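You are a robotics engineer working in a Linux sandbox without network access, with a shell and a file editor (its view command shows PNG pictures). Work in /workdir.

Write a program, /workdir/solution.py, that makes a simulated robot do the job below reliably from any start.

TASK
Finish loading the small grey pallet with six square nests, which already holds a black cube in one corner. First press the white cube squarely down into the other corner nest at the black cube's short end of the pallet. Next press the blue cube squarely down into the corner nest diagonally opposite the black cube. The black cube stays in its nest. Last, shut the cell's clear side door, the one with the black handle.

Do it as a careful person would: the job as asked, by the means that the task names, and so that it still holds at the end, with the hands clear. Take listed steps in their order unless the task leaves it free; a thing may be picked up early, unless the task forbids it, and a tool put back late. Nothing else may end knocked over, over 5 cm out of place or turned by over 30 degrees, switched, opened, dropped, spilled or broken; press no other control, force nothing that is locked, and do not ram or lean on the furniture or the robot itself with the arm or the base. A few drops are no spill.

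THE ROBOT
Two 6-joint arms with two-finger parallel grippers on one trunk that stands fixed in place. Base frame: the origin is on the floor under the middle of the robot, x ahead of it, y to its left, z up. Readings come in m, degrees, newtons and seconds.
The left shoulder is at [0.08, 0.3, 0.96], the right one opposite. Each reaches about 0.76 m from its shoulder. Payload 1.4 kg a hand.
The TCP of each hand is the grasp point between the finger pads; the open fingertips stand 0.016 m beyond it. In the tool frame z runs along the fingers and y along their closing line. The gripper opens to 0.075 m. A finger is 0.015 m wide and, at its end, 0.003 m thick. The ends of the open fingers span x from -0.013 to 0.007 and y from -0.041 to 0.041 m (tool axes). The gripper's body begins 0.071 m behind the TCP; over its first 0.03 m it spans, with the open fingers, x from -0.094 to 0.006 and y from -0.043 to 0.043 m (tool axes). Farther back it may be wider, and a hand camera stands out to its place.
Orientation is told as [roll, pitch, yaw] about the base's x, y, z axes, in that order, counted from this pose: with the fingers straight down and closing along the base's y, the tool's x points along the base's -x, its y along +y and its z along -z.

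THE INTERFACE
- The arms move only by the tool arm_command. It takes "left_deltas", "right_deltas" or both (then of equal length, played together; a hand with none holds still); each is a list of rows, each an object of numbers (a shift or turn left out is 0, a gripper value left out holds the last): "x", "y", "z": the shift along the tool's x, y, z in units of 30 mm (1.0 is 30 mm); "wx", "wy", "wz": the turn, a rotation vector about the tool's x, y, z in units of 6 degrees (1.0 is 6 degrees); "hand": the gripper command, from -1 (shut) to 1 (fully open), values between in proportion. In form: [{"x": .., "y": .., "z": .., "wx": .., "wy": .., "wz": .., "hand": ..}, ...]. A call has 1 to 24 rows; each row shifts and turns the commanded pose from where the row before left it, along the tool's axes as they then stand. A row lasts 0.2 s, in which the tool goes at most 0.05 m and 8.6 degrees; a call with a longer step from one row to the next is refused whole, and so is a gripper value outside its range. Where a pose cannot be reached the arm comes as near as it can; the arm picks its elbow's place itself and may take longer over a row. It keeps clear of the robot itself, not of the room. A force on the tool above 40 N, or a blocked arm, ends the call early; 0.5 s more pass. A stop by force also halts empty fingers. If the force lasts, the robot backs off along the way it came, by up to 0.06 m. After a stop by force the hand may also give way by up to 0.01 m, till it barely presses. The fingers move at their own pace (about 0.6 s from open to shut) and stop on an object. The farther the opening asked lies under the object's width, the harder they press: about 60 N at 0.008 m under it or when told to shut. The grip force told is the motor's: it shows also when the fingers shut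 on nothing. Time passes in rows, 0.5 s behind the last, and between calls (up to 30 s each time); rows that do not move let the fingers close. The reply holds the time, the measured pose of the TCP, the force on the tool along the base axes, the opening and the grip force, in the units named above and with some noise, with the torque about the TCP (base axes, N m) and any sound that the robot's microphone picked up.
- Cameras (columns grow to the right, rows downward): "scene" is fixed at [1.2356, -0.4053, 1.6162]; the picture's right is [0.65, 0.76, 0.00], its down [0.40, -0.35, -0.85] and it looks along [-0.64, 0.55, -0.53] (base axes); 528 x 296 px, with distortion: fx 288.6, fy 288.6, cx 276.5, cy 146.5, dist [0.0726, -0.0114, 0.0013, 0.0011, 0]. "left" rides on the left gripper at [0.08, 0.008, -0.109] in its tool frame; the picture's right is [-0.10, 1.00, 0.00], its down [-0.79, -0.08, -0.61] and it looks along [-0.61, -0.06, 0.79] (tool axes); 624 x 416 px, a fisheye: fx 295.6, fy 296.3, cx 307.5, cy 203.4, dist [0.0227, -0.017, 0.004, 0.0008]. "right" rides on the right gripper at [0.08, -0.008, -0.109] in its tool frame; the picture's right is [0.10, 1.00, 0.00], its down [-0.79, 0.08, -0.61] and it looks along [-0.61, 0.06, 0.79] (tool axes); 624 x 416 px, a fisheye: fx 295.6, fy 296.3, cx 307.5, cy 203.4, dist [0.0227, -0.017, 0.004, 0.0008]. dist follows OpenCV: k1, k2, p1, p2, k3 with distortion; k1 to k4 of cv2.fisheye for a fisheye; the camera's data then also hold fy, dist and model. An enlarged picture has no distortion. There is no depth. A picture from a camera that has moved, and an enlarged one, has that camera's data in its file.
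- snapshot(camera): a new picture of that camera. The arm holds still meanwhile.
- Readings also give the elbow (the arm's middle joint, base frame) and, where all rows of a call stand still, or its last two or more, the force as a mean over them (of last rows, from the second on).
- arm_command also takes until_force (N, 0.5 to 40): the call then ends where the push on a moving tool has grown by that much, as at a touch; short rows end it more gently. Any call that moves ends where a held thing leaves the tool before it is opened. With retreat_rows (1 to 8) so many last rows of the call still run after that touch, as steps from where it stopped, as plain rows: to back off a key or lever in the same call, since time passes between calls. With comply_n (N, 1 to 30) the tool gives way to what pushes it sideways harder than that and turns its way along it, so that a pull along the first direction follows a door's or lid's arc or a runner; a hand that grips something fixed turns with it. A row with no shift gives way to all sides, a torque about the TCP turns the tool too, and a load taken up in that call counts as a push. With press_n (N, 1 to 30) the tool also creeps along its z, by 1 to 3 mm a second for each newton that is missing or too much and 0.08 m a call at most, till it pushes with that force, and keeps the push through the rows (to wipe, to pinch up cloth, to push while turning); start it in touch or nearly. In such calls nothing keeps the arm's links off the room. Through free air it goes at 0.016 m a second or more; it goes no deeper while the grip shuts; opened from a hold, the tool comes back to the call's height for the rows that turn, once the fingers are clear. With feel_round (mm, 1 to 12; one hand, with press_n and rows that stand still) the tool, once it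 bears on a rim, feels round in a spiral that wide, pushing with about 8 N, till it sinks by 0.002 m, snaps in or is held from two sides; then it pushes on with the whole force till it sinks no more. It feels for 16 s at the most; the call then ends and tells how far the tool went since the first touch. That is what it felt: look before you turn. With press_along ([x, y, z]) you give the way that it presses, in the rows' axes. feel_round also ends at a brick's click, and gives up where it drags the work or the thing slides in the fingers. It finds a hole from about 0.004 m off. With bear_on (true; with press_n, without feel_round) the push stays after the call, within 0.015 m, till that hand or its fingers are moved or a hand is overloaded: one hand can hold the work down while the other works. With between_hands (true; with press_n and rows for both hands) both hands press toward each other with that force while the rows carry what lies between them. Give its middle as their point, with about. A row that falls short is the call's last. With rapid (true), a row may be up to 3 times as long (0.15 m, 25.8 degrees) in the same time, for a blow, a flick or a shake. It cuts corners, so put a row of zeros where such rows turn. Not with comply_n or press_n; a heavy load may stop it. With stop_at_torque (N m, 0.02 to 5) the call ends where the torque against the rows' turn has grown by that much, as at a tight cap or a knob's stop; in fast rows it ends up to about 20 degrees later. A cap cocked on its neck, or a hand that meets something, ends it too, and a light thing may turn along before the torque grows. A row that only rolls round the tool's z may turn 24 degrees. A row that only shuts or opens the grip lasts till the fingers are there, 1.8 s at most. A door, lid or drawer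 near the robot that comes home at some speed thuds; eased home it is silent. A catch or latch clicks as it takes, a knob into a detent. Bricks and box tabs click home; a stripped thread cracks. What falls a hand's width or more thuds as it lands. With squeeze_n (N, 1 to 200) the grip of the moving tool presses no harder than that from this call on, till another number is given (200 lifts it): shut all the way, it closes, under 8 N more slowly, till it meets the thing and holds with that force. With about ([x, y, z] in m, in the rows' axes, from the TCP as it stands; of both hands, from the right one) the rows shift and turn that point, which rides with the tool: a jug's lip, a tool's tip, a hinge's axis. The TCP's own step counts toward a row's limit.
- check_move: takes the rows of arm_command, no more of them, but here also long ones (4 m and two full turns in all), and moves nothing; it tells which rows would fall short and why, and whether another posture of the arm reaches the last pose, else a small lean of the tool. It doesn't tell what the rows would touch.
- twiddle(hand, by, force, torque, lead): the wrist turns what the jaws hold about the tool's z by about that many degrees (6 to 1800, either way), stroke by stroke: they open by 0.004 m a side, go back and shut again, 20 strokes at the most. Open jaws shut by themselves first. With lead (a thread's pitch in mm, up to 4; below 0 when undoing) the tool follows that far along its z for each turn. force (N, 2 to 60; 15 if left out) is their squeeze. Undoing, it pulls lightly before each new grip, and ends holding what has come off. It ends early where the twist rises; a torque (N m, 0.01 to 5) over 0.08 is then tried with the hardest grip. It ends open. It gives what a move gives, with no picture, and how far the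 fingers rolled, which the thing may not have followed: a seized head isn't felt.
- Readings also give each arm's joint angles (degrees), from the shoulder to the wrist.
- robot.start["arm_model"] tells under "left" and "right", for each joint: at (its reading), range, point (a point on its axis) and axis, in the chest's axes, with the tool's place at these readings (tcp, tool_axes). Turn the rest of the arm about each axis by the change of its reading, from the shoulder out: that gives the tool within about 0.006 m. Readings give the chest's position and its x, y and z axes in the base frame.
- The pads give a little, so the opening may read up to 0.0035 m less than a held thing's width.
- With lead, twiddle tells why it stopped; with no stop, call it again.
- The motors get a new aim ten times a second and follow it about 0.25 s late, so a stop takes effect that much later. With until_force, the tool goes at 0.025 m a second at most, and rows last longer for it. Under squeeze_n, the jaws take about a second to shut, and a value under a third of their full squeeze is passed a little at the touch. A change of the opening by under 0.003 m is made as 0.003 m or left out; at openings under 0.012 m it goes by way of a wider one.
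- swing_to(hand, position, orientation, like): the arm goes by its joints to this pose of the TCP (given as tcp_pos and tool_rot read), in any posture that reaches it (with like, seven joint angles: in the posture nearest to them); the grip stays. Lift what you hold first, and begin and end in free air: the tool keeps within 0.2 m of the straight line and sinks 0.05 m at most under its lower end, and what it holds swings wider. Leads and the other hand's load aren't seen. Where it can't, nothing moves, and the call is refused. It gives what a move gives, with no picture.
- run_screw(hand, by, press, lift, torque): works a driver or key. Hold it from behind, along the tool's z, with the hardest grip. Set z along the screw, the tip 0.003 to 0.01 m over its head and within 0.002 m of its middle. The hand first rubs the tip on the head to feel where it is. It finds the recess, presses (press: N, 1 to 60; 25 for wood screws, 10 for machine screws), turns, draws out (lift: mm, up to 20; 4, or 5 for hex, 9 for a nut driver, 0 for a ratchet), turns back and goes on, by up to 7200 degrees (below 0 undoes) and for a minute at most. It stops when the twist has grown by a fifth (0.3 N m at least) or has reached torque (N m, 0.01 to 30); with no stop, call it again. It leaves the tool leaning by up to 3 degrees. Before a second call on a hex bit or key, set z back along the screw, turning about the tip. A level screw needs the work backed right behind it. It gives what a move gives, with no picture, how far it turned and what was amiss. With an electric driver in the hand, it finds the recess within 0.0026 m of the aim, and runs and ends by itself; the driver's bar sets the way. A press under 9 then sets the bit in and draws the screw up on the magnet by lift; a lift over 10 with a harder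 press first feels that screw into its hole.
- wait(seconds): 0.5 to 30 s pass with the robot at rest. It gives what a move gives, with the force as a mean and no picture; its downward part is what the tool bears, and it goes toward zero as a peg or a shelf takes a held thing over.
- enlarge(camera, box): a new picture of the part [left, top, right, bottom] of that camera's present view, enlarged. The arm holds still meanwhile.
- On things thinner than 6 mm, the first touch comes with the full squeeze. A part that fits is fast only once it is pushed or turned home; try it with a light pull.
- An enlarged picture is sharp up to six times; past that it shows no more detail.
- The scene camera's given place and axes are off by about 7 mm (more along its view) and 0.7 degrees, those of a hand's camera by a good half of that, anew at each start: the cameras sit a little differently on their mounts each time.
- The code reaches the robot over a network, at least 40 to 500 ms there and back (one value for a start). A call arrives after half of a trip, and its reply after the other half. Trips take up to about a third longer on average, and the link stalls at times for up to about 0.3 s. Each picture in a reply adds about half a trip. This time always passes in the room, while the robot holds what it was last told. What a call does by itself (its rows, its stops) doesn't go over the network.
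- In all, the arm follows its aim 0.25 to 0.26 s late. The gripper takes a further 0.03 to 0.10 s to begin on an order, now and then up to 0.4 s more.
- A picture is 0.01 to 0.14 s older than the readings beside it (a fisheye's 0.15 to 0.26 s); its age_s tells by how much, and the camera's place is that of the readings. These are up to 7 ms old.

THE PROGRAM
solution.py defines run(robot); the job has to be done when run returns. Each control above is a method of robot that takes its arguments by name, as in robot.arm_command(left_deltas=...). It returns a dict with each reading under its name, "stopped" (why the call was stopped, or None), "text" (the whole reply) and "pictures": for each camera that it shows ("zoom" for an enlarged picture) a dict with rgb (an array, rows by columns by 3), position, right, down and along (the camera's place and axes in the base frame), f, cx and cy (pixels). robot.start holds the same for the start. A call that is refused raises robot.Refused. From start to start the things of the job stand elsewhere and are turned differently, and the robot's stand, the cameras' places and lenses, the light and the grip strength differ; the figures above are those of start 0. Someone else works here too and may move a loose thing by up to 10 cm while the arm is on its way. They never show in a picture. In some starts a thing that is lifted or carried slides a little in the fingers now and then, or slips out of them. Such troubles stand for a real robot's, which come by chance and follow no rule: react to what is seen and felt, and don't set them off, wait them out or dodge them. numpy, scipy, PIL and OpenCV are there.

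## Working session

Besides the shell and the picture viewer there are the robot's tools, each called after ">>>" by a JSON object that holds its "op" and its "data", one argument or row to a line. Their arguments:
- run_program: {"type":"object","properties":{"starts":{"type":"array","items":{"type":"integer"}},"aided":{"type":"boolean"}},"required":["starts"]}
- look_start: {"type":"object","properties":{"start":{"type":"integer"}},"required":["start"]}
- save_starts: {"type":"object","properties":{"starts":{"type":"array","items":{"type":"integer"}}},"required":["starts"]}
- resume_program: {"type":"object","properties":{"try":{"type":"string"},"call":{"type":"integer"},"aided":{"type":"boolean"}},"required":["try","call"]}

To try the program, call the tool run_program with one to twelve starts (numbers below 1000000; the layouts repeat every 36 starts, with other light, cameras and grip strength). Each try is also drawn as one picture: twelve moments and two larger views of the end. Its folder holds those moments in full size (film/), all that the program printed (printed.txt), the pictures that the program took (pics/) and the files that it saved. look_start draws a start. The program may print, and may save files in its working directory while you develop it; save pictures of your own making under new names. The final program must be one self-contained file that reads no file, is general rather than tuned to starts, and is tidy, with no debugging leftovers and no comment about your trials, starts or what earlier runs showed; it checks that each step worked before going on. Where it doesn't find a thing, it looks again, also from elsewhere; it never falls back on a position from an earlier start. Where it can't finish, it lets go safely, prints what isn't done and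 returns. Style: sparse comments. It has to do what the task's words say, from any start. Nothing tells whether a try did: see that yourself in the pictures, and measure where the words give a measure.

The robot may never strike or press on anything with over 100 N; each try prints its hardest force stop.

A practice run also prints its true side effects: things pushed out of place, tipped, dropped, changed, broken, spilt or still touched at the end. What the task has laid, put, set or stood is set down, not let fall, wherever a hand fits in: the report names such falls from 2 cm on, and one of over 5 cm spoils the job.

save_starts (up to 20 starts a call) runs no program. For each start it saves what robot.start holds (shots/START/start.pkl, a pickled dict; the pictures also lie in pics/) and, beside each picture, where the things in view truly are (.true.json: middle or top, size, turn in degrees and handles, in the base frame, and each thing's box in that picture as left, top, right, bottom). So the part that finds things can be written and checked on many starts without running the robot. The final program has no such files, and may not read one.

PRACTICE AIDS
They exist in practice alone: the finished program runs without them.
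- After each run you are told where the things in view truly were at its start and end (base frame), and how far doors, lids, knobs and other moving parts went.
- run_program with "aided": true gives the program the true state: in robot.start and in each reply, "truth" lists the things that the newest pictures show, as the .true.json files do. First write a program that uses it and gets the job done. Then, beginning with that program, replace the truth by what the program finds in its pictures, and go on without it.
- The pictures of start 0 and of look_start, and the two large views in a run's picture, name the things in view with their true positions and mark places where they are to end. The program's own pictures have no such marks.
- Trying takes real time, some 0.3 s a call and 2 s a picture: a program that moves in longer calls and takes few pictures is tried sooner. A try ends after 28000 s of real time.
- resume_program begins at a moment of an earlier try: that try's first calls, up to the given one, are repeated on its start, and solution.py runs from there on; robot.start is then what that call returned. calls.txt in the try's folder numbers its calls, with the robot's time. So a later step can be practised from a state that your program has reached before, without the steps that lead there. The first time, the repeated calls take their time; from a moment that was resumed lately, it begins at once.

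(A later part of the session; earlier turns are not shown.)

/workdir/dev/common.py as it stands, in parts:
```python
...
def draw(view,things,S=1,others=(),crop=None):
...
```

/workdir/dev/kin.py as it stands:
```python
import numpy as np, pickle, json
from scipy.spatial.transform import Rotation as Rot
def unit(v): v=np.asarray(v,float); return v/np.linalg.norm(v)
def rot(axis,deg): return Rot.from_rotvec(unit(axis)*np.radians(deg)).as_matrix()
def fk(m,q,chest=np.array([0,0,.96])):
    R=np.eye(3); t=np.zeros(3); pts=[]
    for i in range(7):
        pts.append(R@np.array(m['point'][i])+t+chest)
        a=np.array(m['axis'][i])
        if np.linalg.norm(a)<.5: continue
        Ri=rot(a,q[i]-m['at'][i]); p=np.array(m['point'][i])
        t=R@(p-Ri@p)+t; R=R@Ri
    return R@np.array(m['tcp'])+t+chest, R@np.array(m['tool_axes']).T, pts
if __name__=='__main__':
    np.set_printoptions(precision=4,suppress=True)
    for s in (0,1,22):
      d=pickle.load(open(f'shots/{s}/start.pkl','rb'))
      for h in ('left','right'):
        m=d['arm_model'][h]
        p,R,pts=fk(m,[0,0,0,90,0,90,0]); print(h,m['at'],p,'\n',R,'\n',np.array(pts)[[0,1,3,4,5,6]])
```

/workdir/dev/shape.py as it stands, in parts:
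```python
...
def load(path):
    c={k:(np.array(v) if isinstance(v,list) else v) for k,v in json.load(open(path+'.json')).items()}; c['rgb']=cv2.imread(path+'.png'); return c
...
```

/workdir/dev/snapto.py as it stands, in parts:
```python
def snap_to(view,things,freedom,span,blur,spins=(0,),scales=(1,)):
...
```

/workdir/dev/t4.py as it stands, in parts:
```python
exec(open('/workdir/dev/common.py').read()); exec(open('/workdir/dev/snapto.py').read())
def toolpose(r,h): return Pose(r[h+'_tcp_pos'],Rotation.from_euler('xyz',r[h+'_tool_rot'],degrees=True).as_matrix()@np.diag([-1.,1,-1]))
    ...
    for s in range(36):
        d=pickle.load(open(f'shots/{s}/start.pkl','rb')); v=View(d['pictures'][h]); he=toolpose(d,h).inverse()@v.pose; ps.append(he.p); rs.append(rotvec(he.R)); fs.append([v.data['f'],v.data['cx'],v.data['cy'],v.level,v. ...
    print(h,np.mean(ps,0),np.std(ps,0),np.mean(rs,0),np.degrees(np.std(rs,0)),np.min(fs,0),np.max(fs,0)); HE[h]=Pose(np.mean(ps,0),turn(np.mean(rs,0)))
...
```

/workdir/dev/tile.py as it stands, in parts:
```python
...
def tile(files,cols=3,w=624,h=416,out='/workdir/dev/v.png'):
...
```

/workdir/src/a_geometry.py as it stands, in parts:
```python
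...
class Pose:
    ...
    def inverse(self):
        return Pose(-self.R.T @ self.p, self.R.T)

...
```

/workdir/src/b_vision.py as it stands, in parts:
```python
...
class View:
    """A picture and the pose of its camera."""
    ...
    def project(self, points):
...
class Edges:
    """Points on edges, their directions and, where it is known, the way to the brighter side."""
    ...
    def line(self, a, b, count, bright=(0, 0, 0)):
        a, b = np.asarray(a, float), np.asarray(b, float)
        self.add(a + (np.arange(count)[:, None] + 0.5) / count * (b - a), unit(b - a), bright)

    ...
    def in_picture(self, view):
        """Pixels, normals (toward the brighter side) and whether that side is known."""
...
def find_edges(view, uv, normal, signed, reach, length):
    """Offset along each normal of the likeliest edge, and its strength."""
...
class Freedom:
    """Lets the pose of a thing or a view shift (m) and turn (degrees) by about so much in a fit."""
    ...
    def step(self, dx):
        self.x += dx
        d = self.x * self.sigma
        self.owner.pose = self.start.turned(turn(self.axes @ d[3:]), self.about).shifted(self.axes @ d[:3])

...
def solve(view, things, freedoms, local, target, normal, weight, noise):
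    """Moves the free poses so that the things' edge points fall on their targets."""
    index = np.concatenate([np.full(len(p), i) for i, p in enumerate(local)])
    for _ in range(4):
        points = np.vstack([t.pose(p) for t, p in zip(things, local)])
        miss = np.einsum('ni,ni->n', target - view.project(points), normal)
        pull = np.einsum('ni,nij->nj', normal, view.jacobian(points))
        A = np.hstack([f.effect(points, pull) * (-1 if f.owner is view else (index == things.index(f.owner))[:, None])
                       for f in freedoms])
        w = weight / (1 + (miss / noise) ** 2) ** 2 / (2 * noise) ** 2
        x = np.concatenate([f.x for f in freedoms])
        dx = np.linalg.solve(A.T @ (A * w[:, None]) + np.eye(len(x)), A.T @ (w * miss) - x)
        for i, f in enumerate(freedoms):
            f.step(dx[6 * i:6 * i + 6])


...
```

```bash
cd /workdir; cat dev/common.py dev/snapto.py dev/lib1.py dev/tile.py; cat solution.py | tail -60
```

```text
import sys,json,glob,pickle,time,os
sys.path.insert(0,'/workdir/dev')
from tile import tile
for _f in sorted(glob.glob('/workdir/src/[a-w]_*.py')): exec(compile(open(_f).read(),_f,'exec'))
np.set_printoptions(precision=4,suppress=True,linewidth=200)
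def loadpic(path):
    path=path[:-4] if path.endswith('.png') else path
    c={k:(np.array(v) if isinstance(v,list) else v) for k,v in json.load(open(path+'.json')).items()}; c['rgb']=cv2.imread(path+'.png')[:,:,::-1].copy(); return c
def layout(s):
    s%=36; th={}
    for c in ('scene','right','left'):
        for t in json.load(open(f'/workdir/shots/{s}/pics/000_{c}.true.json'))['things']:
            th.setdefault((t['name'],tuple(t.get('centre',t.get('top')))),t)
    T=list(th.values())
    door=[t for t in T if 'door' in t['name']][0]; pal=[t for t in T if t['name']=='cube pallet'][0]
    cubes=sorted([t for t in T if t['name']=='cube' and t['centre'][2]<.894],key=lambda t:-t['centre'][1])
    L=dict(pal=flat(pal['centre'][:2]+[.88],pal['yaw']),white=flat(cubes[0]['centre'][:2]+[.8925],cubes[0]['yaw']),blue=flat(cubes[1]['centre'][:2]+[.8925],cubes[1]['yaw']),cell=flat(door['pivot'],-45))
    return L
def draw(view,things,S=1,others=(),crop=None):
    im=np.clip(view.rgb[:,:,::-1]*(200/view.level),0,255).astype(np.uint8)
    im[view.hidden>0]=im[view.hidden>0]*.7+np.array([60,0,60])
    im=cv2.resize(im,None,fx=S,fy=S,interpolation=cv2.INTER_CUBIC); allp=[]
    for t in things:
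        e=seen_edges(view,t,list(things)+list(others))
        if not len(e.point): continue
        uv,n,sg=e.in_picture(view); sc=view.scale(things[0].pose.p); close=np.clip(0.0003*sc,.8,2)
        off,st=find_edges(view,uv,n,sg,2*close,np.clip(.0012*sc,1.5,6)); allp.append(uv)
        for u,o,s in zip(uv,off,st):
            cv2.circle(im,tuple(np.round(((u+.5)*S-.5)*16).astype(int)),20,(0,200,0) if s>0 and abs(o)<close else (0,0,255),-1,cv2.LINE_AA,4)
    if crop is not None and allp:
        a=np.vstack(allp); lo=np.maximum((a.min(0)-crop)*S,0).astype(int); hi=((a.max(0)+crop)*S).astype(int); im=im[lo[1]:hi[1],lo[0]:hi[0]]
    return im
def snap_to(view,things,freedom,span,blur,spins=(0,),scales=(1,)):
    edges=[seen_edges(view,t,things) for t in things]
    uv,normal,signed=(np.concatenate(a) for a in zip(*(e.in_picture(view) for e in edges)))
    g=np.arange(-span,span+1,1.2*blur); sh=np.stack(np.meshgrid(g,g),-1).reshape(-1,1,2); c=uv.mean(0); best=(-1,)
    for sp in spins:
        M=rot(EZ,sp)[:2,:2]
        for sc in scales:
            base=c+sc*(uv-c)@M.T; s=agreement(view,(base+sh)[:,::2],(normal@M.T)[::2],signed[::2],blur); i=s.argmax()
            if s[i]>best[0]: best=(s[i],base+sh[i],normal@M.T)
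    local=[t.pose.inverse()(e.point) for t,e in zip(things,edges)]
    for noise in (200,4): solve(view,things,[freedom],local,best[1],best[2],np.ones(len(uv))*(noise/2)**2/4,noise)
    return best[0]
def locked(s,f,hand=True):
    L=layout(s); v=View(loadpic(f)); P=Pallet(L['pal']); K=Cube('black',P.seat((-1,1))); tcp=v.pose([0,-.002,.135]) if hand else v.pose.p
    F=Freedom(v,.008,4 if hand else 1,tcp); sc=v.scale(P.pose.p); a=snap_to(v,[P,K],F,.035*sc,max(1,round(.0015*sc)),(-5,-2.5,0,2.5,5)); fit(v,[P,K],[F],.004*sc); return v,P,K,L
def pics(run): return [f for f in sorted(glob.glob(f'/workdir/runs/{run}/pics/*.png')) if '000_' not in f]
def relock(f,v0):
    v=View(loadpic(f)); v.pose=v0.pose; return v
def ray(v,u):
    d=np.array([0,0,1.]); 
    for _ in range(30):
        X=v.pose(d); J=v.jacobian(X)@v.pose.R; d=unit(d+np.clip(np.linalg.pinv(J)@(np.array(u)-v.project(X)),-.3,.3))
    return v.pose.R@d
def onplane(v,u,frame,axis,val):
    inv=frame.inverse(); e=inv(v.pose.p); d=inv.R@ray(v,u); return e+d*(val-e[axis])/d[axis]
def ortho(v,frame,axes,val,r0,r1,res):
    a=np.arange(*r0,res); b=np.arange(*r1,res)[::-1]; X=np.full((len(b),len(a),3),val,float); X[...,axes[0]]=a[None]; X[...,axes[1]]=b[:,None]
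    im=np.clip(sample(v.rgb,v.project(frame(X)))[:,:,::-1]*200/v.level,0,255).astype(np.uint8).copy()
    st=.02 if r0[1]-r0[0]<.3 else .05
    for x in np.arange(np.ceil(r0[0]/st)*st,r0[1],st):
        i=int(round((x-r0[0])/res)); im[::6,min(i,len(a)-1)]=(0,0,255); cv2.putText(im,'%d'%round(x*1e3),(i+2,12),0,.38,(0,0,200),1)
    for y in np.arange(np.ceil(r1[0]/st)*st,r1[1],st):
        i=len(b)-1-int(round((y-r1[0])/res)); im[max(i,0),::6]=(0,0,255); cv2.putText(im,'%d'%round(y*1e3),(2,i-2),0,.38,(0,0,200),1)
    return im
import numpy as np, cv2, pickle
from scipy.spatial.transform import Rotation as Rot
np.set_printoptions(precision=4,suppress=True,linewidth=200)
UP=np.array([0.,0,1]); R0=np.diag([-1.,1,-1])
def unit(v): v=np.asarray(v,float); return v/np.linalg.norm(v)
def rot(axis,deg): return Rot.from_rotvec(unit(axis)*np.radians(deg)).as_matrix()
def rvec(R): return Rot.from_matrix(R).as_rotvec()
def tool(az,pitch,roll=0): return rot(UP,az)@rot([0,1,0],-pitch)@R0@rot(UP,roll)
L1=.264; L2=np.hypot(.245,.06); PH=np.degrees(np.arctan2(.06,.245)); L3=.074; TIP=np.array([.0441,0,.1663])
class Arm:
    def __init__(s,robot,side):
        s.robot=robot; s.side=side; s.r=robot.start; s.base=np.array([.06,.3 if side=='left' else -.3,.96]); s.cmd=s.pose()
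    def ik(s,p,R):
        W=p-R@TIP-s.base
        az=np.arctan2(W[1],W[0]); r=np.array([np.cos(az),np.sin(az),0]); n=np.array([-r[1],r[0],0])
        z=R[:,2]; zp=unit(z-n*(z@n)); J=W-L3*zp
        a=J@r-.02; b=J[2]; d=np.hypot(a,b)
        e=np.arccos(np.clip((d*d-L1*L1-L2*L2)/(2*L1*L2),-1,1))
        q2=np.degrees(np.arctan2(a,b)-np.arctan2(L2*np.sin(e),L1+L2*np.cos(e))); q4=np.degrees(e)+PH
        q5=(np.degrees(np.arctan2(zp@r,zp[2]))-q2-q4+180)%360-180
        x0=np.cross(n,zp)
        return np.array([np.degrees(az),q2,q4,q5,np.degrees(np.arcsin(z@n)),np.degrees(np.arctan2(np.cross(x0,R[:,0])@z,x0@R[:,0]))]),d
    def fk(s,q):
        A=rot(UP,q[0]); Y=[0,1,0]
        W=np.array([.02,0,0])+rot(Y,q[1])@UP*L1+rot(Y,q[1]+q[2]-PH)@UP*L2+rot(Y,q[1]+q[2]+q[3])@UP*L3
        R=A@rot(Y,q[1]+q[2]+q[3])@rot([1,0,0],-q[4])@rot(UP,q[5])
        return s.base+A@W+R@TIP,R
    def pose(s):
        return np.array(s.r[s.side+'_tcp_pos']), Rot.from_euler('xyz',s.r[s.side+'_tool_rot'],degrees=True).as_matrix()@R0
    def q(s): return s.ik(*s.pose())[0]
    def qc(s): return s.ik(*s.cmd)[0]
    def show(s,tag):
        r=s.r;h=s.side
        print(tag,r['time_s'],r[h+'_tcp_pos'],r[h+'_tool_rot'],'F',r[h+'_wrist_force'],'q',s.q().round(2),'off',(s.qc()-s.q()).round(2),'w',r[h+'_gripper_width'],r[h+'_finger_force'],r['stopped'] or '')
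    def path(s,poses,hand=None,**kw):
        rows=[]
        for p,R in poses:
            d=s.cmd[1].T@(p-s.cmd[0])/.03; t=np.degrees(rvec(s.cmd[1].T@R))/6
            rows.append(dict(zip(('x','y','z','wx','wy','wz'),map(float,[*d,*t])))); s.cmd=(p,R)
            if hand is not None: rows[-1]['hand']=float(np.clip(hand/.075*2-1,-1,1))
        for i in range(0,len(rows),24):
            s.r=s.robot.arm_command(**{s.side+'_deltas':rows[i:i+24]},**kw)
            if s.r['stopped']: s.cmd=s.pose(); break
        return s.r
    def moveq(s,q,step=.025,turn=5,**kw):
        q0=s.qc(); p,R=s.fk(q)
        n=int(max(1,np.ceil(np.linalg.norm(p-s.cmd[0])/step),np.ceil(np.abs(q-q0).max()/turn),np.ceil(np.degrees(np.linalg.norm(rvec(s.cmd[1].T@R)))/turn)))
        return s.path([s.fk(q0+(q-q0)*(i+1)/n) for i in range(n)],**kw)
    def move(s,p,R,**kw):
        q,d=s.ik(np.array(p,float),R); assert d<.516,d
        return s.moveq(q,**kw)
    def grip(s,w,**kw): return s.path([s.cmd],hand=w,**kw)
    def snap(s): return s.robot.snapshot(camera=s.side)['pictures'][s.side]
def truth(r,name): return [t for t in r['truth'] if t['name']==name]
def project(c,X):
    P=(np.asarray(X,float)-c['position'])@np.array([c['right'],c['down'],c['along']]).T
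    x,y,z=P[...,0],P[...,1],P[...,2]; k=c.get('dist')
    if c.get('model')=='fisheye':
        r=np.hypot(x,y)+1e-12; t=np.arctan2(r,z); s=t*(1+k[0]*t**2+k[1]*t**4+k[2]*t**6+k[3]*t**8)/r; a,b=x*s,y*s
    else:
        a,b=x/z,y/z
        if k is not None:
            r2=a*a+b*b; s=1+k[0]*r2+k[1]*r2**2+k[4]*r2**3
            a,b=a*s+2*k[2]*a*b+k[3]*(r2+2*a*a),b*s+k[2]*(r2+2*b*b)+2*k[3]*a*b
    return np.stack([c['f']*a+c['cx'],c.get('fy',c['f'])*b+c['cy']],-1)
def zoom(robot,name,c,X,half):
    u,v=project(c,X); H,W=c['rgb'].shape[:2]
    box=[max(0,u-half),max(0,v-half),min(W-1,u+half),min(H-1,v+half)]
    z=robot.enlarge(camera=name,box=[int(b) for b in box])['pictures']['zoom']; print('zoom',name,[int(b) for b in box],z['f'],z['cx'],z['cy']); return z
import cv2,numpy as np,sys
def tile(files,cols=3,w=624,h=416,out='/workdir/dev/v.png'):
    ims=[]
    for f in files:
        im=cv2.imread(f) if isinstance(f,str) else f
        s=min(w/im.shape[1],h/im.shape[0]); im=cv2.resize(im,None,fx=s,fy=s,interpolation=cv2.INTER_AREA if s<1 else cv2.INTER_CUBIC)
        c=np.zeros((h,w,3),np.uint8); c[:im.shape[0],:im.shape[1]]=im[:h,:w]
        if isinstance(f,str): cv2.putText(c,f.split('/')[-1][:-4],(5,15),0,.5,(0,0,255),1)
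        ims.append(c)
    while len(ims)%cols: ims.append(np.zeros((h,w,3),np.uint8))
    cv2.imwrite(out,np.vstack([np.hstack(ims[i:i+cols]) for i in range(0,len(ims),cols)]))
if __name__=='__main__':
    tile(sys.argv[4:],int(sys.argv[1]),int(sys.argv[2]),int(sys.argv[3]))
        return s.base+A@W+R@TIP,R
    def pose(s):
        return np.array(s.r[s.side+'_tcp_pos']), Rot.from_euler('xyz',s.r[s.side+'_tool_rot'],degrees=True).as_matrix()@R0
    def q(s): return s.ik(*s.pose())[0]
    def qc(s): return s.ik(*s.cmd)[0]
    def show(s,tag):
        r=s.r;h=s.side
        print(tag,r['time_s'],r[h+'_tcp_pos'],r[h+'_tool_rot'],'F',r[h+'_wrist_force'],'q',s.q().round(2),'off',(s.qc()-s.q()).round(2),'w',r[h+'_gripper_width'],r[h+'_finger_force'],r['stopped'] or '')
    def path(s,poses,hand=None,**kw):
        rows=[]
        for p,R in poses:
            d=s.cmd[1].T@(p-s.cmd[0])/.03; t=np.degrees(rvec(s.cmd[1].T@R))/6
            rows.append(dict(zip(('x','y','z','wx','wy','wz'),map(float,[*d,*t])))); s.cmd=(p,R)
            if hand is not None: rows[-1]['hand']=float(np.clip(hand/.075*2-1,-1,1))
        for i in range(0,len(rows),24):
            s.r=s.robot.arm_command(**{s.side+'_deltas':rows[i:i+24]},**kw)
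            if s.r['stopped']: s.cmd=s.pose(); break
        return s.r
    def moveq(s,q,step=.025,turn=5,**kw):
        q0=s.qc(); p,R=s.fk(q)
        n=int(max(1,np.ceil(np.linalg.norm(p-s.cmd[0])/step),np.ceil(np.abs(q-q0).max()/turn),np.ceil(np.degrees(np.linalg.norm(rvec(s.cmd[1].T@R)))/turn)))
        return s.path([s.fk(q0+(q-q0)*(i+1)/n) for i in range(n)],**kw)
    def move(s,p,R,**kw):
        q,d=s.ik(np.array(p,float),R); assert d<.516,d
        return s.moveq(q,**kw)
    def grip(s,w,**kw): return s.path([s.cmd],hand=w,**kw)
    def snap(s): return s.robot.snapshot(camera=s.side)['pictures'][s.side]
def truth(r,name): return [t for t in r['truth'] if t['name']==name]
def project(c,X):
    P=(np.asarray(X,float)-c['position'])@np.array([c['right'],c['down'],c['along']]).T
    x,y,z=P[...,0],P[...,1],P[...,2]; k=c.get('dist')
    if c.get('model')=='fisheye':
        r=np.hypot(x,y)+1e-12; t=np.arctan2(r,z); s=t*(1+k[0]*t**2+k[1]*t**4+k[2]*t**6+k[3]*t**8)/r; a,b=x*s,y*s
    else:
        a,b=x/z,y/z
        if k is not None:
            r2=a*a+b*b; s=1+k[0]*r2+k[1]*r2**2+k[4]*r2**3
            a,b=a*s+2*k[2]*a*b+k[3]*(r2+2*a*a),b*s+k[2]*(r2+2*b*b)+2*k[3]*a*b
    return np.stack([c['f']*a+c['cx'],c.get('fy',c['f'])*b+c['cy']],-1)
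def zoom(robot,name,c,X,half):
    u,v=project(c,X); H,W=c['rgb'].shape[:2]
    box=[max(0,u-half),max(0,v-half),min(W-1,u+half),min(H-1,v+half)]
    z=robot.enlarge(camera=name,box=[int(b) for b in box])['pictures']['zoom']; print('zoom',name,[int(b) for b in box],z['f'],z['cx'],z['cy']); return z
def run(robot):
    A=Arm(robot,'right'); B=Arm(robot,'left'); s=robot.start
    sc=s['pictures']['scene']
    pal=np.array(truth(s,'cube pallet')[0]['centre']); door=truth(s,'clear guard door')[0]; hd=np.array(door['handles'][0])
    cubes=sorted([np.array(t['centre']) for t in truth(s,'cube') if t['centre'][2]<.894],key=lambda c:-c[1])
    zoom(robot,'scene',sc,pal,45)
    p=A.pose()[0]; A.move([p[0],-.3,1.02],tool(0,20))
    d=pal-A.base; az=np.degrees(np.arctan2(d[1],d[0])); r=np.hypot(*d[:2])
    A.move(A.base+rot(UP,az)@[min(r-.13,.49),0,.09],tool(az+8,32)); A.show('look'); c=A.snap()
    zoom(robot,'right',c,pal,80); zoom(robot,'right',c,cubes[0],60)
    B.move([.27,.3,.92],tool(0,5)); B.move([.30,.36,1.1],tool(0,45))
    B.move([.36,min(.5,hd[1]+.10),1.16],tool(-20,62)); B.show('door'); c=B.snap()
    zoom(robot,'left',c,hd,90)
    if abs(sc['position'][0]-1.2356)<.001:
        for roll,w in ((0,.075),(0,.04),(90,.04)):
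            A.move([.45,-.33,1.12],tool(-5,35,roll),hand=w); A.grip(w); A.show('shape'); p,R=A.pose()
            zoom(robot,'scene',sc,p+R@[-.03,0,-.10],50); A.snap()
```

View /workdir/start0/pics/000_scene.png

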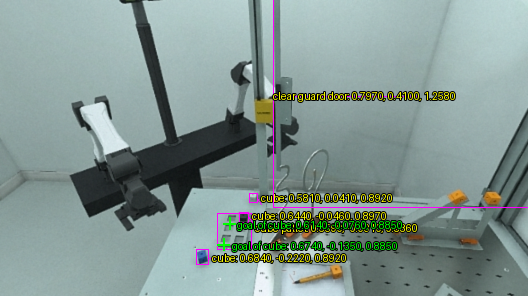

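```bash
cd /workdir; ls runs; ls runs/008_start0/pics; python3 dev/tile.py 3 624 416 runs/008_start0/pics/00[1-6]*.png; cat dev/feas.py; cat shots/0/pics/000_scene.true.json | head -c 2500
```

```text
002_start1
004_start0
005_start0
006_start0
007_start0
008_start0
008_start16
008_start18
008_start2
008_start25
008_start28
000_left.json
000_left.png
000_right.json
000_right.png
000_scene.json
000_scene.png
001_zoom.json
001_zoom.png
004_right.json
004_right.png
005_zoom.json
005_zoom.png
007_zoom.json
007_zoom.png
012_left.json
012_left.png
013_zoom.json
013_zoom.png
016_zoom.json
016_zoom.png
017_right.json
017_right.png
021_zoom.json
021_zoom.png
022_right.json
022_right.png
026_zoom.json
026_zoom.png
027_right.json
027_right.png
import sys; sys.path.insert(0,'/workdir/dev')
from kin import *
L1=.264; L2=np.hypot(.245,.06); PH=np.degrees(np.arctan2(.06,.245))
def ik(h,p,R):
    base=np.array([.06,.3 if h=='left' else -.3,.96])
    W=p-R@np.array([.0441,0,.1663])-base
    az=np.arctan2(W[1],W[0]); r=np.array([np.cos(az),np.sin(az),0]); n=np.array([-r[1],r[0],0]); up=np.array([0,0,1.])
    z=R[:,2]; zp=unit(z-n*(z@n))
    J=W-.074*zp
    a=J@r-.02; b=J[2]; d=np.hypot(a,b)
    c=(d*d-L1*L1-L2*L2)/(2*L1*L2)
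    if c>1: return None,d
    e=np.arccos(c)
    q2=np.degrees(np.arctan2(a,b)-np.arctan2(L2*np.sin(e),L1+L2*np.cos(e)))
    q4=np.degrees(e)+PH
    q5=(np.degrees(np.arctan2(zp@r,zp[2]))-q2-q4+180)%360-180
    q6=np.degrees(np.arcsin(z@n))
    x0=np.cross(n,zp)
    q7=np.degrees(np.arctan2(np.cross(x0,R[:,0])@z,x0@R[:,0]))
    return np.array([np.degrees(az),q2,q4,q5,q6,q7]),d
def tool(az,pitch):
    return rot([0,0,1],az)@rot([0,1,0],-pitch)@np.diag([-1.,1,-1])
def layout(s):
    th={}
    for c in ('scene','right','left'):
        for t in json.load(open(f'/workdir/shots/{s}/pics/000_{c}.true.json'))['things']:
            th.setdefault((t['name'],tuple(t.get('centre',t.get('top')))),t)
    T=list(th.values())
    door=[t for t in T if 'door' in t['name']][0]; pal=[t for t in T if t['name']=='cube pallet'][0]
    cubes=sorted([t for t in T if t['name']=='cube' and t['centre'][2]<.894],key=lambda t:-t['centre'][1])
    n1=[t for t in T if 'left nest' in t['name']][0]; n2=[t for t in T if 'right nest' in t['name']][0]
    return dict(door=door,pal=pal,white=cubes[0],blue=cubes[1],n1=n1,n2=n2)
def minpitch(h,c,az,dmax=.510,ext=0.004):
    for p in range(0,80):
        R=tool(az,p); q,d=ik(h,np.array(c)-R[:,2]*ext,R)
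        if q is not None and d<dmax and abs(q[3])<86 and abs(q[4])<80 and abs(q[5])<115: return p
    return 99
if __name__=='__main__':
  print(ik('right',np.array([.3965,-.3014,.8841]),tool(0,0)))
  for s in range(36):
    L=layout(s); out=f'{s:2d} '
    for name,c,yaw in (('W',L['white']['centre'][:2]+[.897],L['white']['yaw']),('n1',L['n1']['top'][:2]+[.902],45),('B',L['blue']['centre'][:2]+[.897],L['blue']['yaw']),('n2',L['n2']['top'][:2]+[.902],45)):
        out+=f'| {name} '
        for h in ('right','left'):
            o=sorted((minpitch(h,c,a),int(a)) for a in [((yaw+90*k+180)%360-180) for k in range(4)])[:2]
            out+=h[0]+':'+','.join(f'{p}@{a}' for p,a in o if p<70).ljust(14 if name!='B' or h=='right' else 5)
    print(out)
{"time_s": 0.0, "things": [{"name": "cube", "centre": [0.581, 0.041, 0.892], "size": [0.025, 0.025, 0.025], "yaw": -48.0, "tilt": 0, "foot_top_z": [0.88, 0.905], "box": [249, 193, 257, 202]}, {"name": "pallet front left nest", "top": [0.614, -0.076, 0.885], "size": [0.027, 0.027], "yaw": -45.0}, {"name": "cube", "centre": [0.684, -0.222, 0.892], "size": [0.025, 0.025, 0.025], "yaw": -18.0, "tilt": 0, "foot_top_z": [0.88, 0.905], "box": [196, 249, 208, 264]}, {"name": "pallet front right nest", "top": [0.674, -0.135, 0.885], "size": [0.027, 0.027], "yaw": -45.0}, {"name": "clear guard door", "centre": [0.797, 0.41, 1.258], "handles": [[0.518, 0.279, 1.2]], "moves": "turns", "axis": [0.0, 0.0, -1.0], "pivot": [1.122, 0.62, 0.88], "now": 12.0, "shut_open": [0.0, 95.0], "box": [273, -11, 559, 207]}, {"name": "cube pallet", "centre": [0.659, -0.091, 0.886], "size": [0.13, 0.088, 0.012], "yaw": -45.0, "tilt": 0, "foot_top_z": [0.88, 0.892], "box": [217, 213, 251, 249]}, {"name": "cube", "centre": [0.644, -0.046, 0.897], "size": [0.025, 0.025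, 0.025], "yaw": -45.0, "tilt": 0, "foot_top_z": [0.885, 0.91], "box": [239, 212, 248, 222]}, {"name": "pen drawer", "centre": [0.698, -0.177, 0.64], "handles": [[0.555, -0.322, 0.659]], "moves": "slides", "axis": [-0.71, -0.71, 0.0], "now": 0.0, "shut_open": [0.0, 0.4]}, {"name": "sticky notes", "centre": [0.735, -0.24, 0.614], "size": [0.076, 0.076, 0.01], "yaw": -40.0, "tilt": 0, "foot_top_z": [0.609, 0.619]}]}
```

View /workdir/dev/v.png

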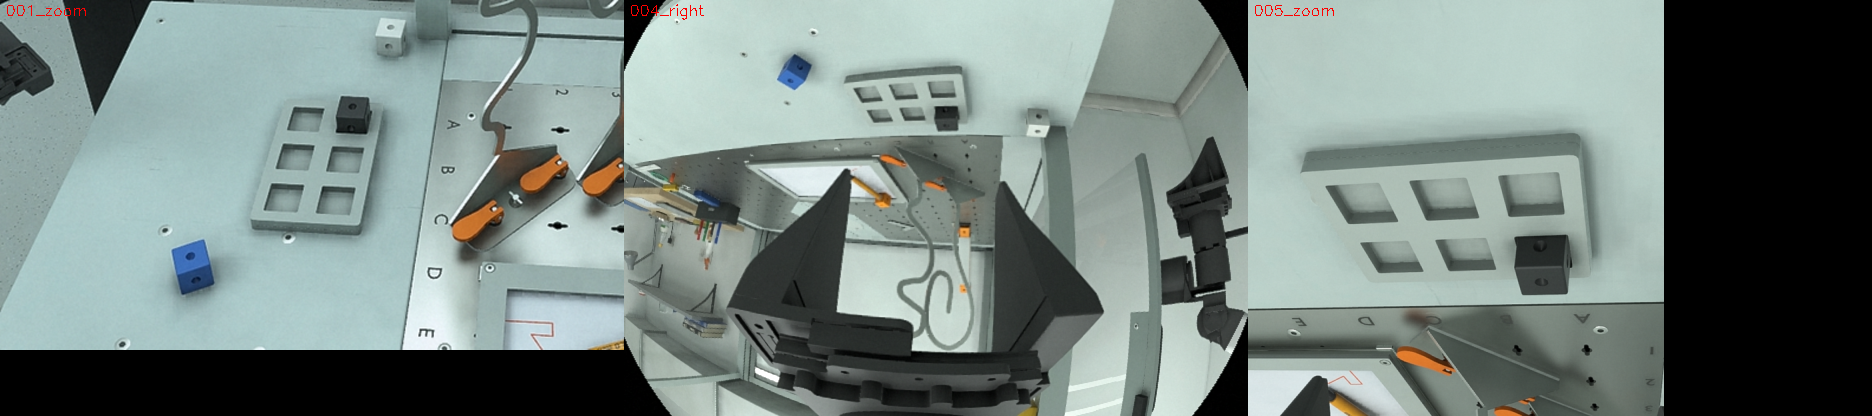

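```bash
cd /workdir; cat > dev/f0.py <<'E'
exec(open('/workdir/dev/common.py').read())
ims=[]
for s,h in ((0,'right'),(5,'left')):
    im=cv2.imread(f'shots/{s}/pics/000_{h}.png').astype(float)
    im=(255*(im/255)**.55).astype(np.uint8)
    ims.append(cv2.resize(im[120:400,70:540],None,fx=2,fy=2,interpolation=cv2.INTER_CUBIC))
cv2.imwrite('dev/v.png',np.hstack(ims))
E
python3 dev/f0.py
```

```text
(no output)
```

View /workdir/dev/v.png

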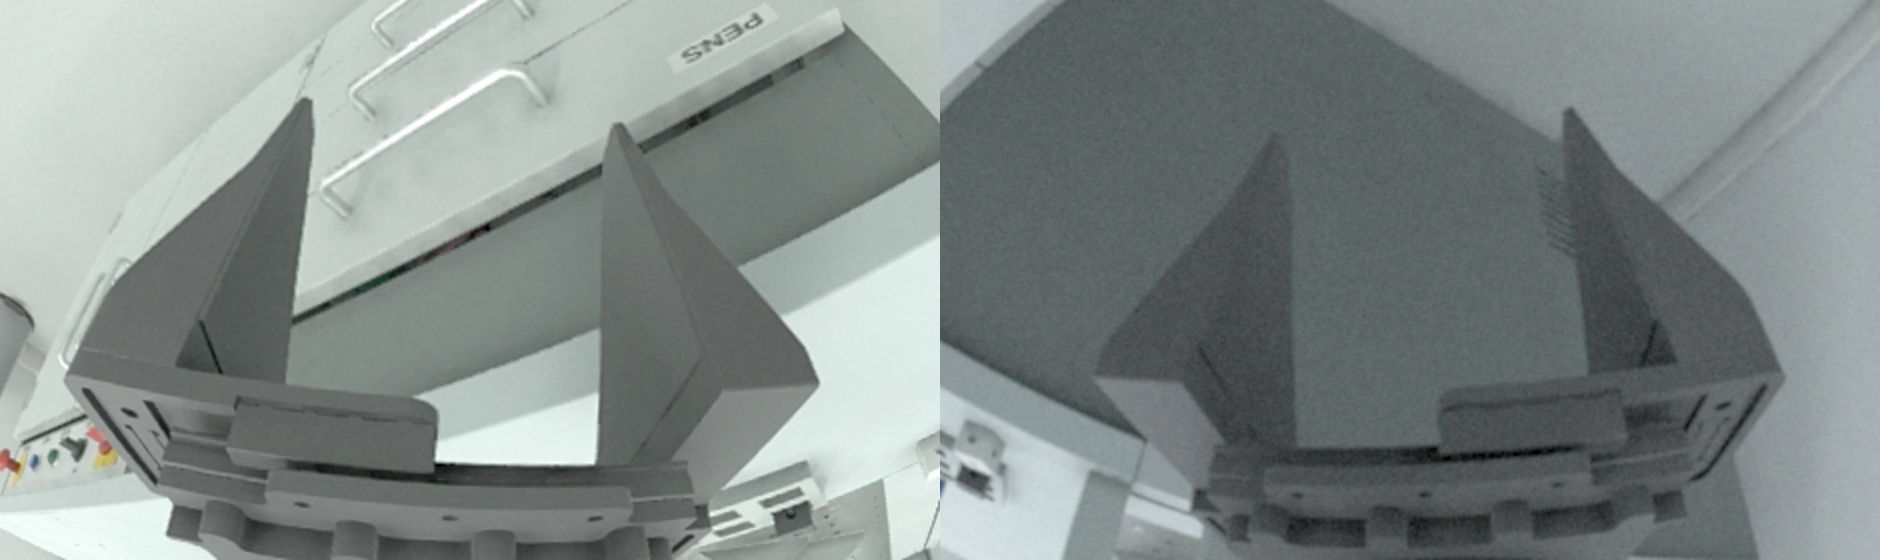

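```bash
cd /workdir; cat > dev/f1.py <<'E'
exec(open('/workdir/dev/common.py').read()); exec(open('/workdir/dev/snapto.py').read())
from scipy.optimize import least_squares
R0=np.diag([-1.,1,-1])
ZI=np.array([.013,.004,-.008,-.022,-.036]); XI=np.interp(-ZI,[-.013,.043],[-.012,-.057])
ZO=np.array([.015,.002,-.010,-.022,-.038,-.053,-.062]); TO=np.array([.003,.0045,.006,.009,.0155,.0215,.0225])
class Fing:
    enough,halo=40,0
    def __init__(s,w,XI,TO,tip=.016): s.pose=Pose(); s.w=w; s.XI=XI; s.TO=TO; s.tip=tip
    def screens(s): return []
    def edges(s,eye):
        o=Edges()
        for sg in (1,-1):
            P=np.c_[s.XI,np.full(len(ZI),sg*s.w/2),ZI]
            for a,b in zip(P,P[1:]): o.line(a,b,4,-sg*EY)
            P=np.c_[np.full(len(ZO),.0065),sg*(s.w/2+s.TO),ZO]
            for a,b in zip(P,P[1:]): o.line(a,b,4,sg*EY)
            o.line([.0065,sg*(s.w/2+.0007),s.tip],[.0065,sg*(s.w/2+.0023),s.tip],2,EZ)
        return o
data=[]
for s in range(36):
    st=pickle.load(open(f'shots/{s}/start.pkl','rb'))
    for h in ('right','left'):
        v=View(st['pictures'][h]); T=Pose(st[h+'_tcp_pos'],Rotation.from_euler('xyz',st[h+'_tool_rot'],degrees=True).as_matrix()@R0)
        v.pose=T.inverse()@v.pose; data.append([s,h,v,v.pose,st[h+'_gripper_width']])
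tip=.016
for it in range(6):
    offs=[];sh=[]
    for d in data:
        s,h,v,p0,w=d; v.pose=p0; f=Fing(.075,XI,TO,tip); F=Freedom(v,.005,.45)
        if it==0 or len(d)<6:
            snap_to(v,[f],F,36,2,(-2,0,2),(.92,.96,1,1.04,1.08)); d.append(None)
        else: F.step(d[5])
        sh.append(fit(v,[f],[F],7)[0]); d[5]=F.x.copy(); offs.append(F.x*F.sigma)
    offs=np.array(offs); sh=np.array(sh); good=sh>np.percentile(sh,20)
    print(it,'share',np.percentile(sh,[0,10,50,90]).round(2),'mean',offs[good,:3].mean(0)*1e3,np.degrees(offs[good,3:].mean(0)),'sd',offs[good,:3].std(0)*1e3,np.degrees(offs[good,3:].std(0)))
    obs=[]
    m=offs[good].mean(0)
    for d,g in zip(data,good):
        if not g: continue
        v=d[2]; e=Fing(.075,XI,TO,tip).edges(None); uv,n,sg=e.in_picture(v); off,stg=find_edges(v,uv,n,sg,4,2)
        keep=v.pose; F=Freedom(v,.005,.45); v.pose=d[3]; F=Freedom(v,.005,.45); d[5]=d[5]-m/F.sigma; F.step(d[5])
        obs.append((v,uv+off[:,None]*n,n,stg>0))
    def res(x):
        e=Fing(.075,x[:5],x[5:12],x[12]).edges(None)
        return np.concatenate([np.einsum('ni,ni->n',t-v.project(e.point),n)[k] for v,t,n,k in obs])
    r=least_squares(res,np.r_[XI,TO,tip],loss='cauchy',f_scale=.7,x_scale=.001)
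    XI,TO,tip=r.x[:5],r.x[5:12],r.x[12]; print(XI*1e3,TO*1e3,tip*1e3,np.median(np.abs(r.fun)))
ims=[draw(d[2],[Fing(.075,XI,TO,tip)],2,crop=15) for d in data[:4]]
tile(ims,2,900,450)
E
python3 dev/f1.py
```

```text
0 share [0.27 0.32 0.4  0.45] mean [-1.6661  0.3837  0.8311] [ 0.0177  0.0586 -0.018 ] sd [2.7954 2.5019 2.3053] [0.1159 0.0407 0.068 ]
[ -9.6012 -17.8154 -25.5253 -34.0895 -44.7946] [ 1.8837  4.2106  6.1876 10.5874 17.5254 23.2896 22.9258] 14.630020703010604 0.7997176080067228Traceback (most recent call last):
  File "/workdir/dev/f1.py", line 29, in <module>
    s,h,v,p0,w=d; v.pose=p0; f=Fing(.075,XI,TO,tip); F=Freedom(v,.005,.45)
    ^^^^^^^^^^
ValueError: too many values to unpack (expected 5)
```

```bash
cd /workdir; sed -i 's/s,h,v,p0,w=d; v.pose/s,h,v,p0,w=d[:5]; v.pose/; s/range(6):/range(9):/' dev/f1.py; python3 dev/f1.py
```

```text
0 share [0.27 0.32 0.4  0.45] mean [-1.6661  0.3837  0.8311] [ 0.0177  0.0586 -0.018 ] sd [2.7954 2.5019 2.3053] [0.1159 0.0407 0.068 ]
[ -9.6012 -17.8154 -25.5253 -34.0895 -44.7946] [ 1.8837  4.2106  6.1876 10.5874 17.5254 23.2896 22.9258] 14.630020703010604 0.7997176080067228
1 share [0.45 0.79 0.85 0.89] mean [-0.8064 -0.0675  0.408 ] [-0.0666  0.1397  0.0158] sd [3.3941 2.286  3.427 ] [0.1343 0.1068 0.0872]
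[ -8.5238 -16.7648 -24.7262 -33.4364 -43.0367] [ 2.113   4.5129  6.4765 11.1656 17.9528 24.0399 22.3394] 14.758937286626267 0.20242020283341305
2 share [0.76 0.82 0.86 0.92] mean [-0.3328  0.0726  0.3464] [-0.0767  0.0277  0.03  ] sd [3.5481 2.358  3.4658] [0.1563 0.1172 0.0987]
[ -7.7925 -15.9952 -24.1175 -32.9427 -42.4145] [ 2.2574  4.6662  6.6265 11.3469 18.1187 24.2625 22.5805] 14.888400323579496 0.27961998593130843
3 share [0.74 0.82 0.86 0.9 ] mean [-0.0815  0.2291  0.1078] [-0.0674  0.0176  0.0309] sd [3.6306 2.4508 3.3934] [0.157  0.1174 0.0988]
[ -7.1269 -15.2385 -23.5172 -32.6873 -41.9299] [ 2.2434  4.6651  6.6079 11.3381 18.1082 24.2447 22.5162] 14.852532918440945 0.4515597227891021
4 share [0.69 0.8  0.86 0.9 ] mean [-0.0129  0.4533 -0.1215] [-0.0591  0.0121  0.017 ] sd [3.4635 2.49   3.1289] [0.1506 0.1148 0.0897]
[ -5.0941 -13.642  -22.0825 -31.8194 -41.5433] [ 2.0972  5.0194  6.9046 11.2922 18.2468 23.8033 23.1385] 14.80267628758612 0.7916086691094165
5 share [0.61 0.79 0.85 0.89] mean [ 0.4094  0.3059 -1.4716] [-0.0673  0.0396  0.023 ] sd [3.6307 2.5064 3.3338] [0.1455 0.0959 0.0791]
[ -6.6277 -14.5363 -23.1475 -32.6005 -41.7885] [ 2.3048  4.7881  6.6908 11.4208 18.2525 24.05   22.7029] 14.974834916170474 0.5704271288787413
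6 share [0.63 0.8  0.85 0.89] mean [-0.0726  0.4485 -0.3683] [-0.0703  0.0237  0.0219] sd [3.3788 2.5184 3.2017] [0.145  0.1079 0.0817]
[ -4.7644 -13.2393 -21.785  -31.6399 -41.3517] [ 2.2548  5.2112  7.1385 11.5149 18.4552 24.0992 23.282 ] 15.131339589595703 0.791002412100734
7 share [0.61 0.76 0.84 0.88] mean [ 0.4359  0.258  -1.568 ] [-0.0709  0.0506  0.0243] sd [3.4802 2.5746 3.3137] [0.1436 0.09   0.0824]
[ -6.7913 -14.6347 -23.2051 -32.4549 -41.6238] [ 2.5289  4.947   6.8875 11.6394 18.4872 24.2642 22.8361] 15.281716893484768 0.5169655874331108
8 share [0.64 0.81 0.85 0.9 ] mean [ 0.368   0.3169 -0.408 ] [-0.0642  0.0371  0.0223] sd [3.486  2.3652 3.4364] [0.1471 0.11   0.0897]
[ -6.2839 -14.654  -23.1534 -32.6517 -41.8624] [ 2.2184  4.673   6.5579 11.2746 18.1159 23.9221 22.6393] 14.750280635064843 0.5820873082774185
```

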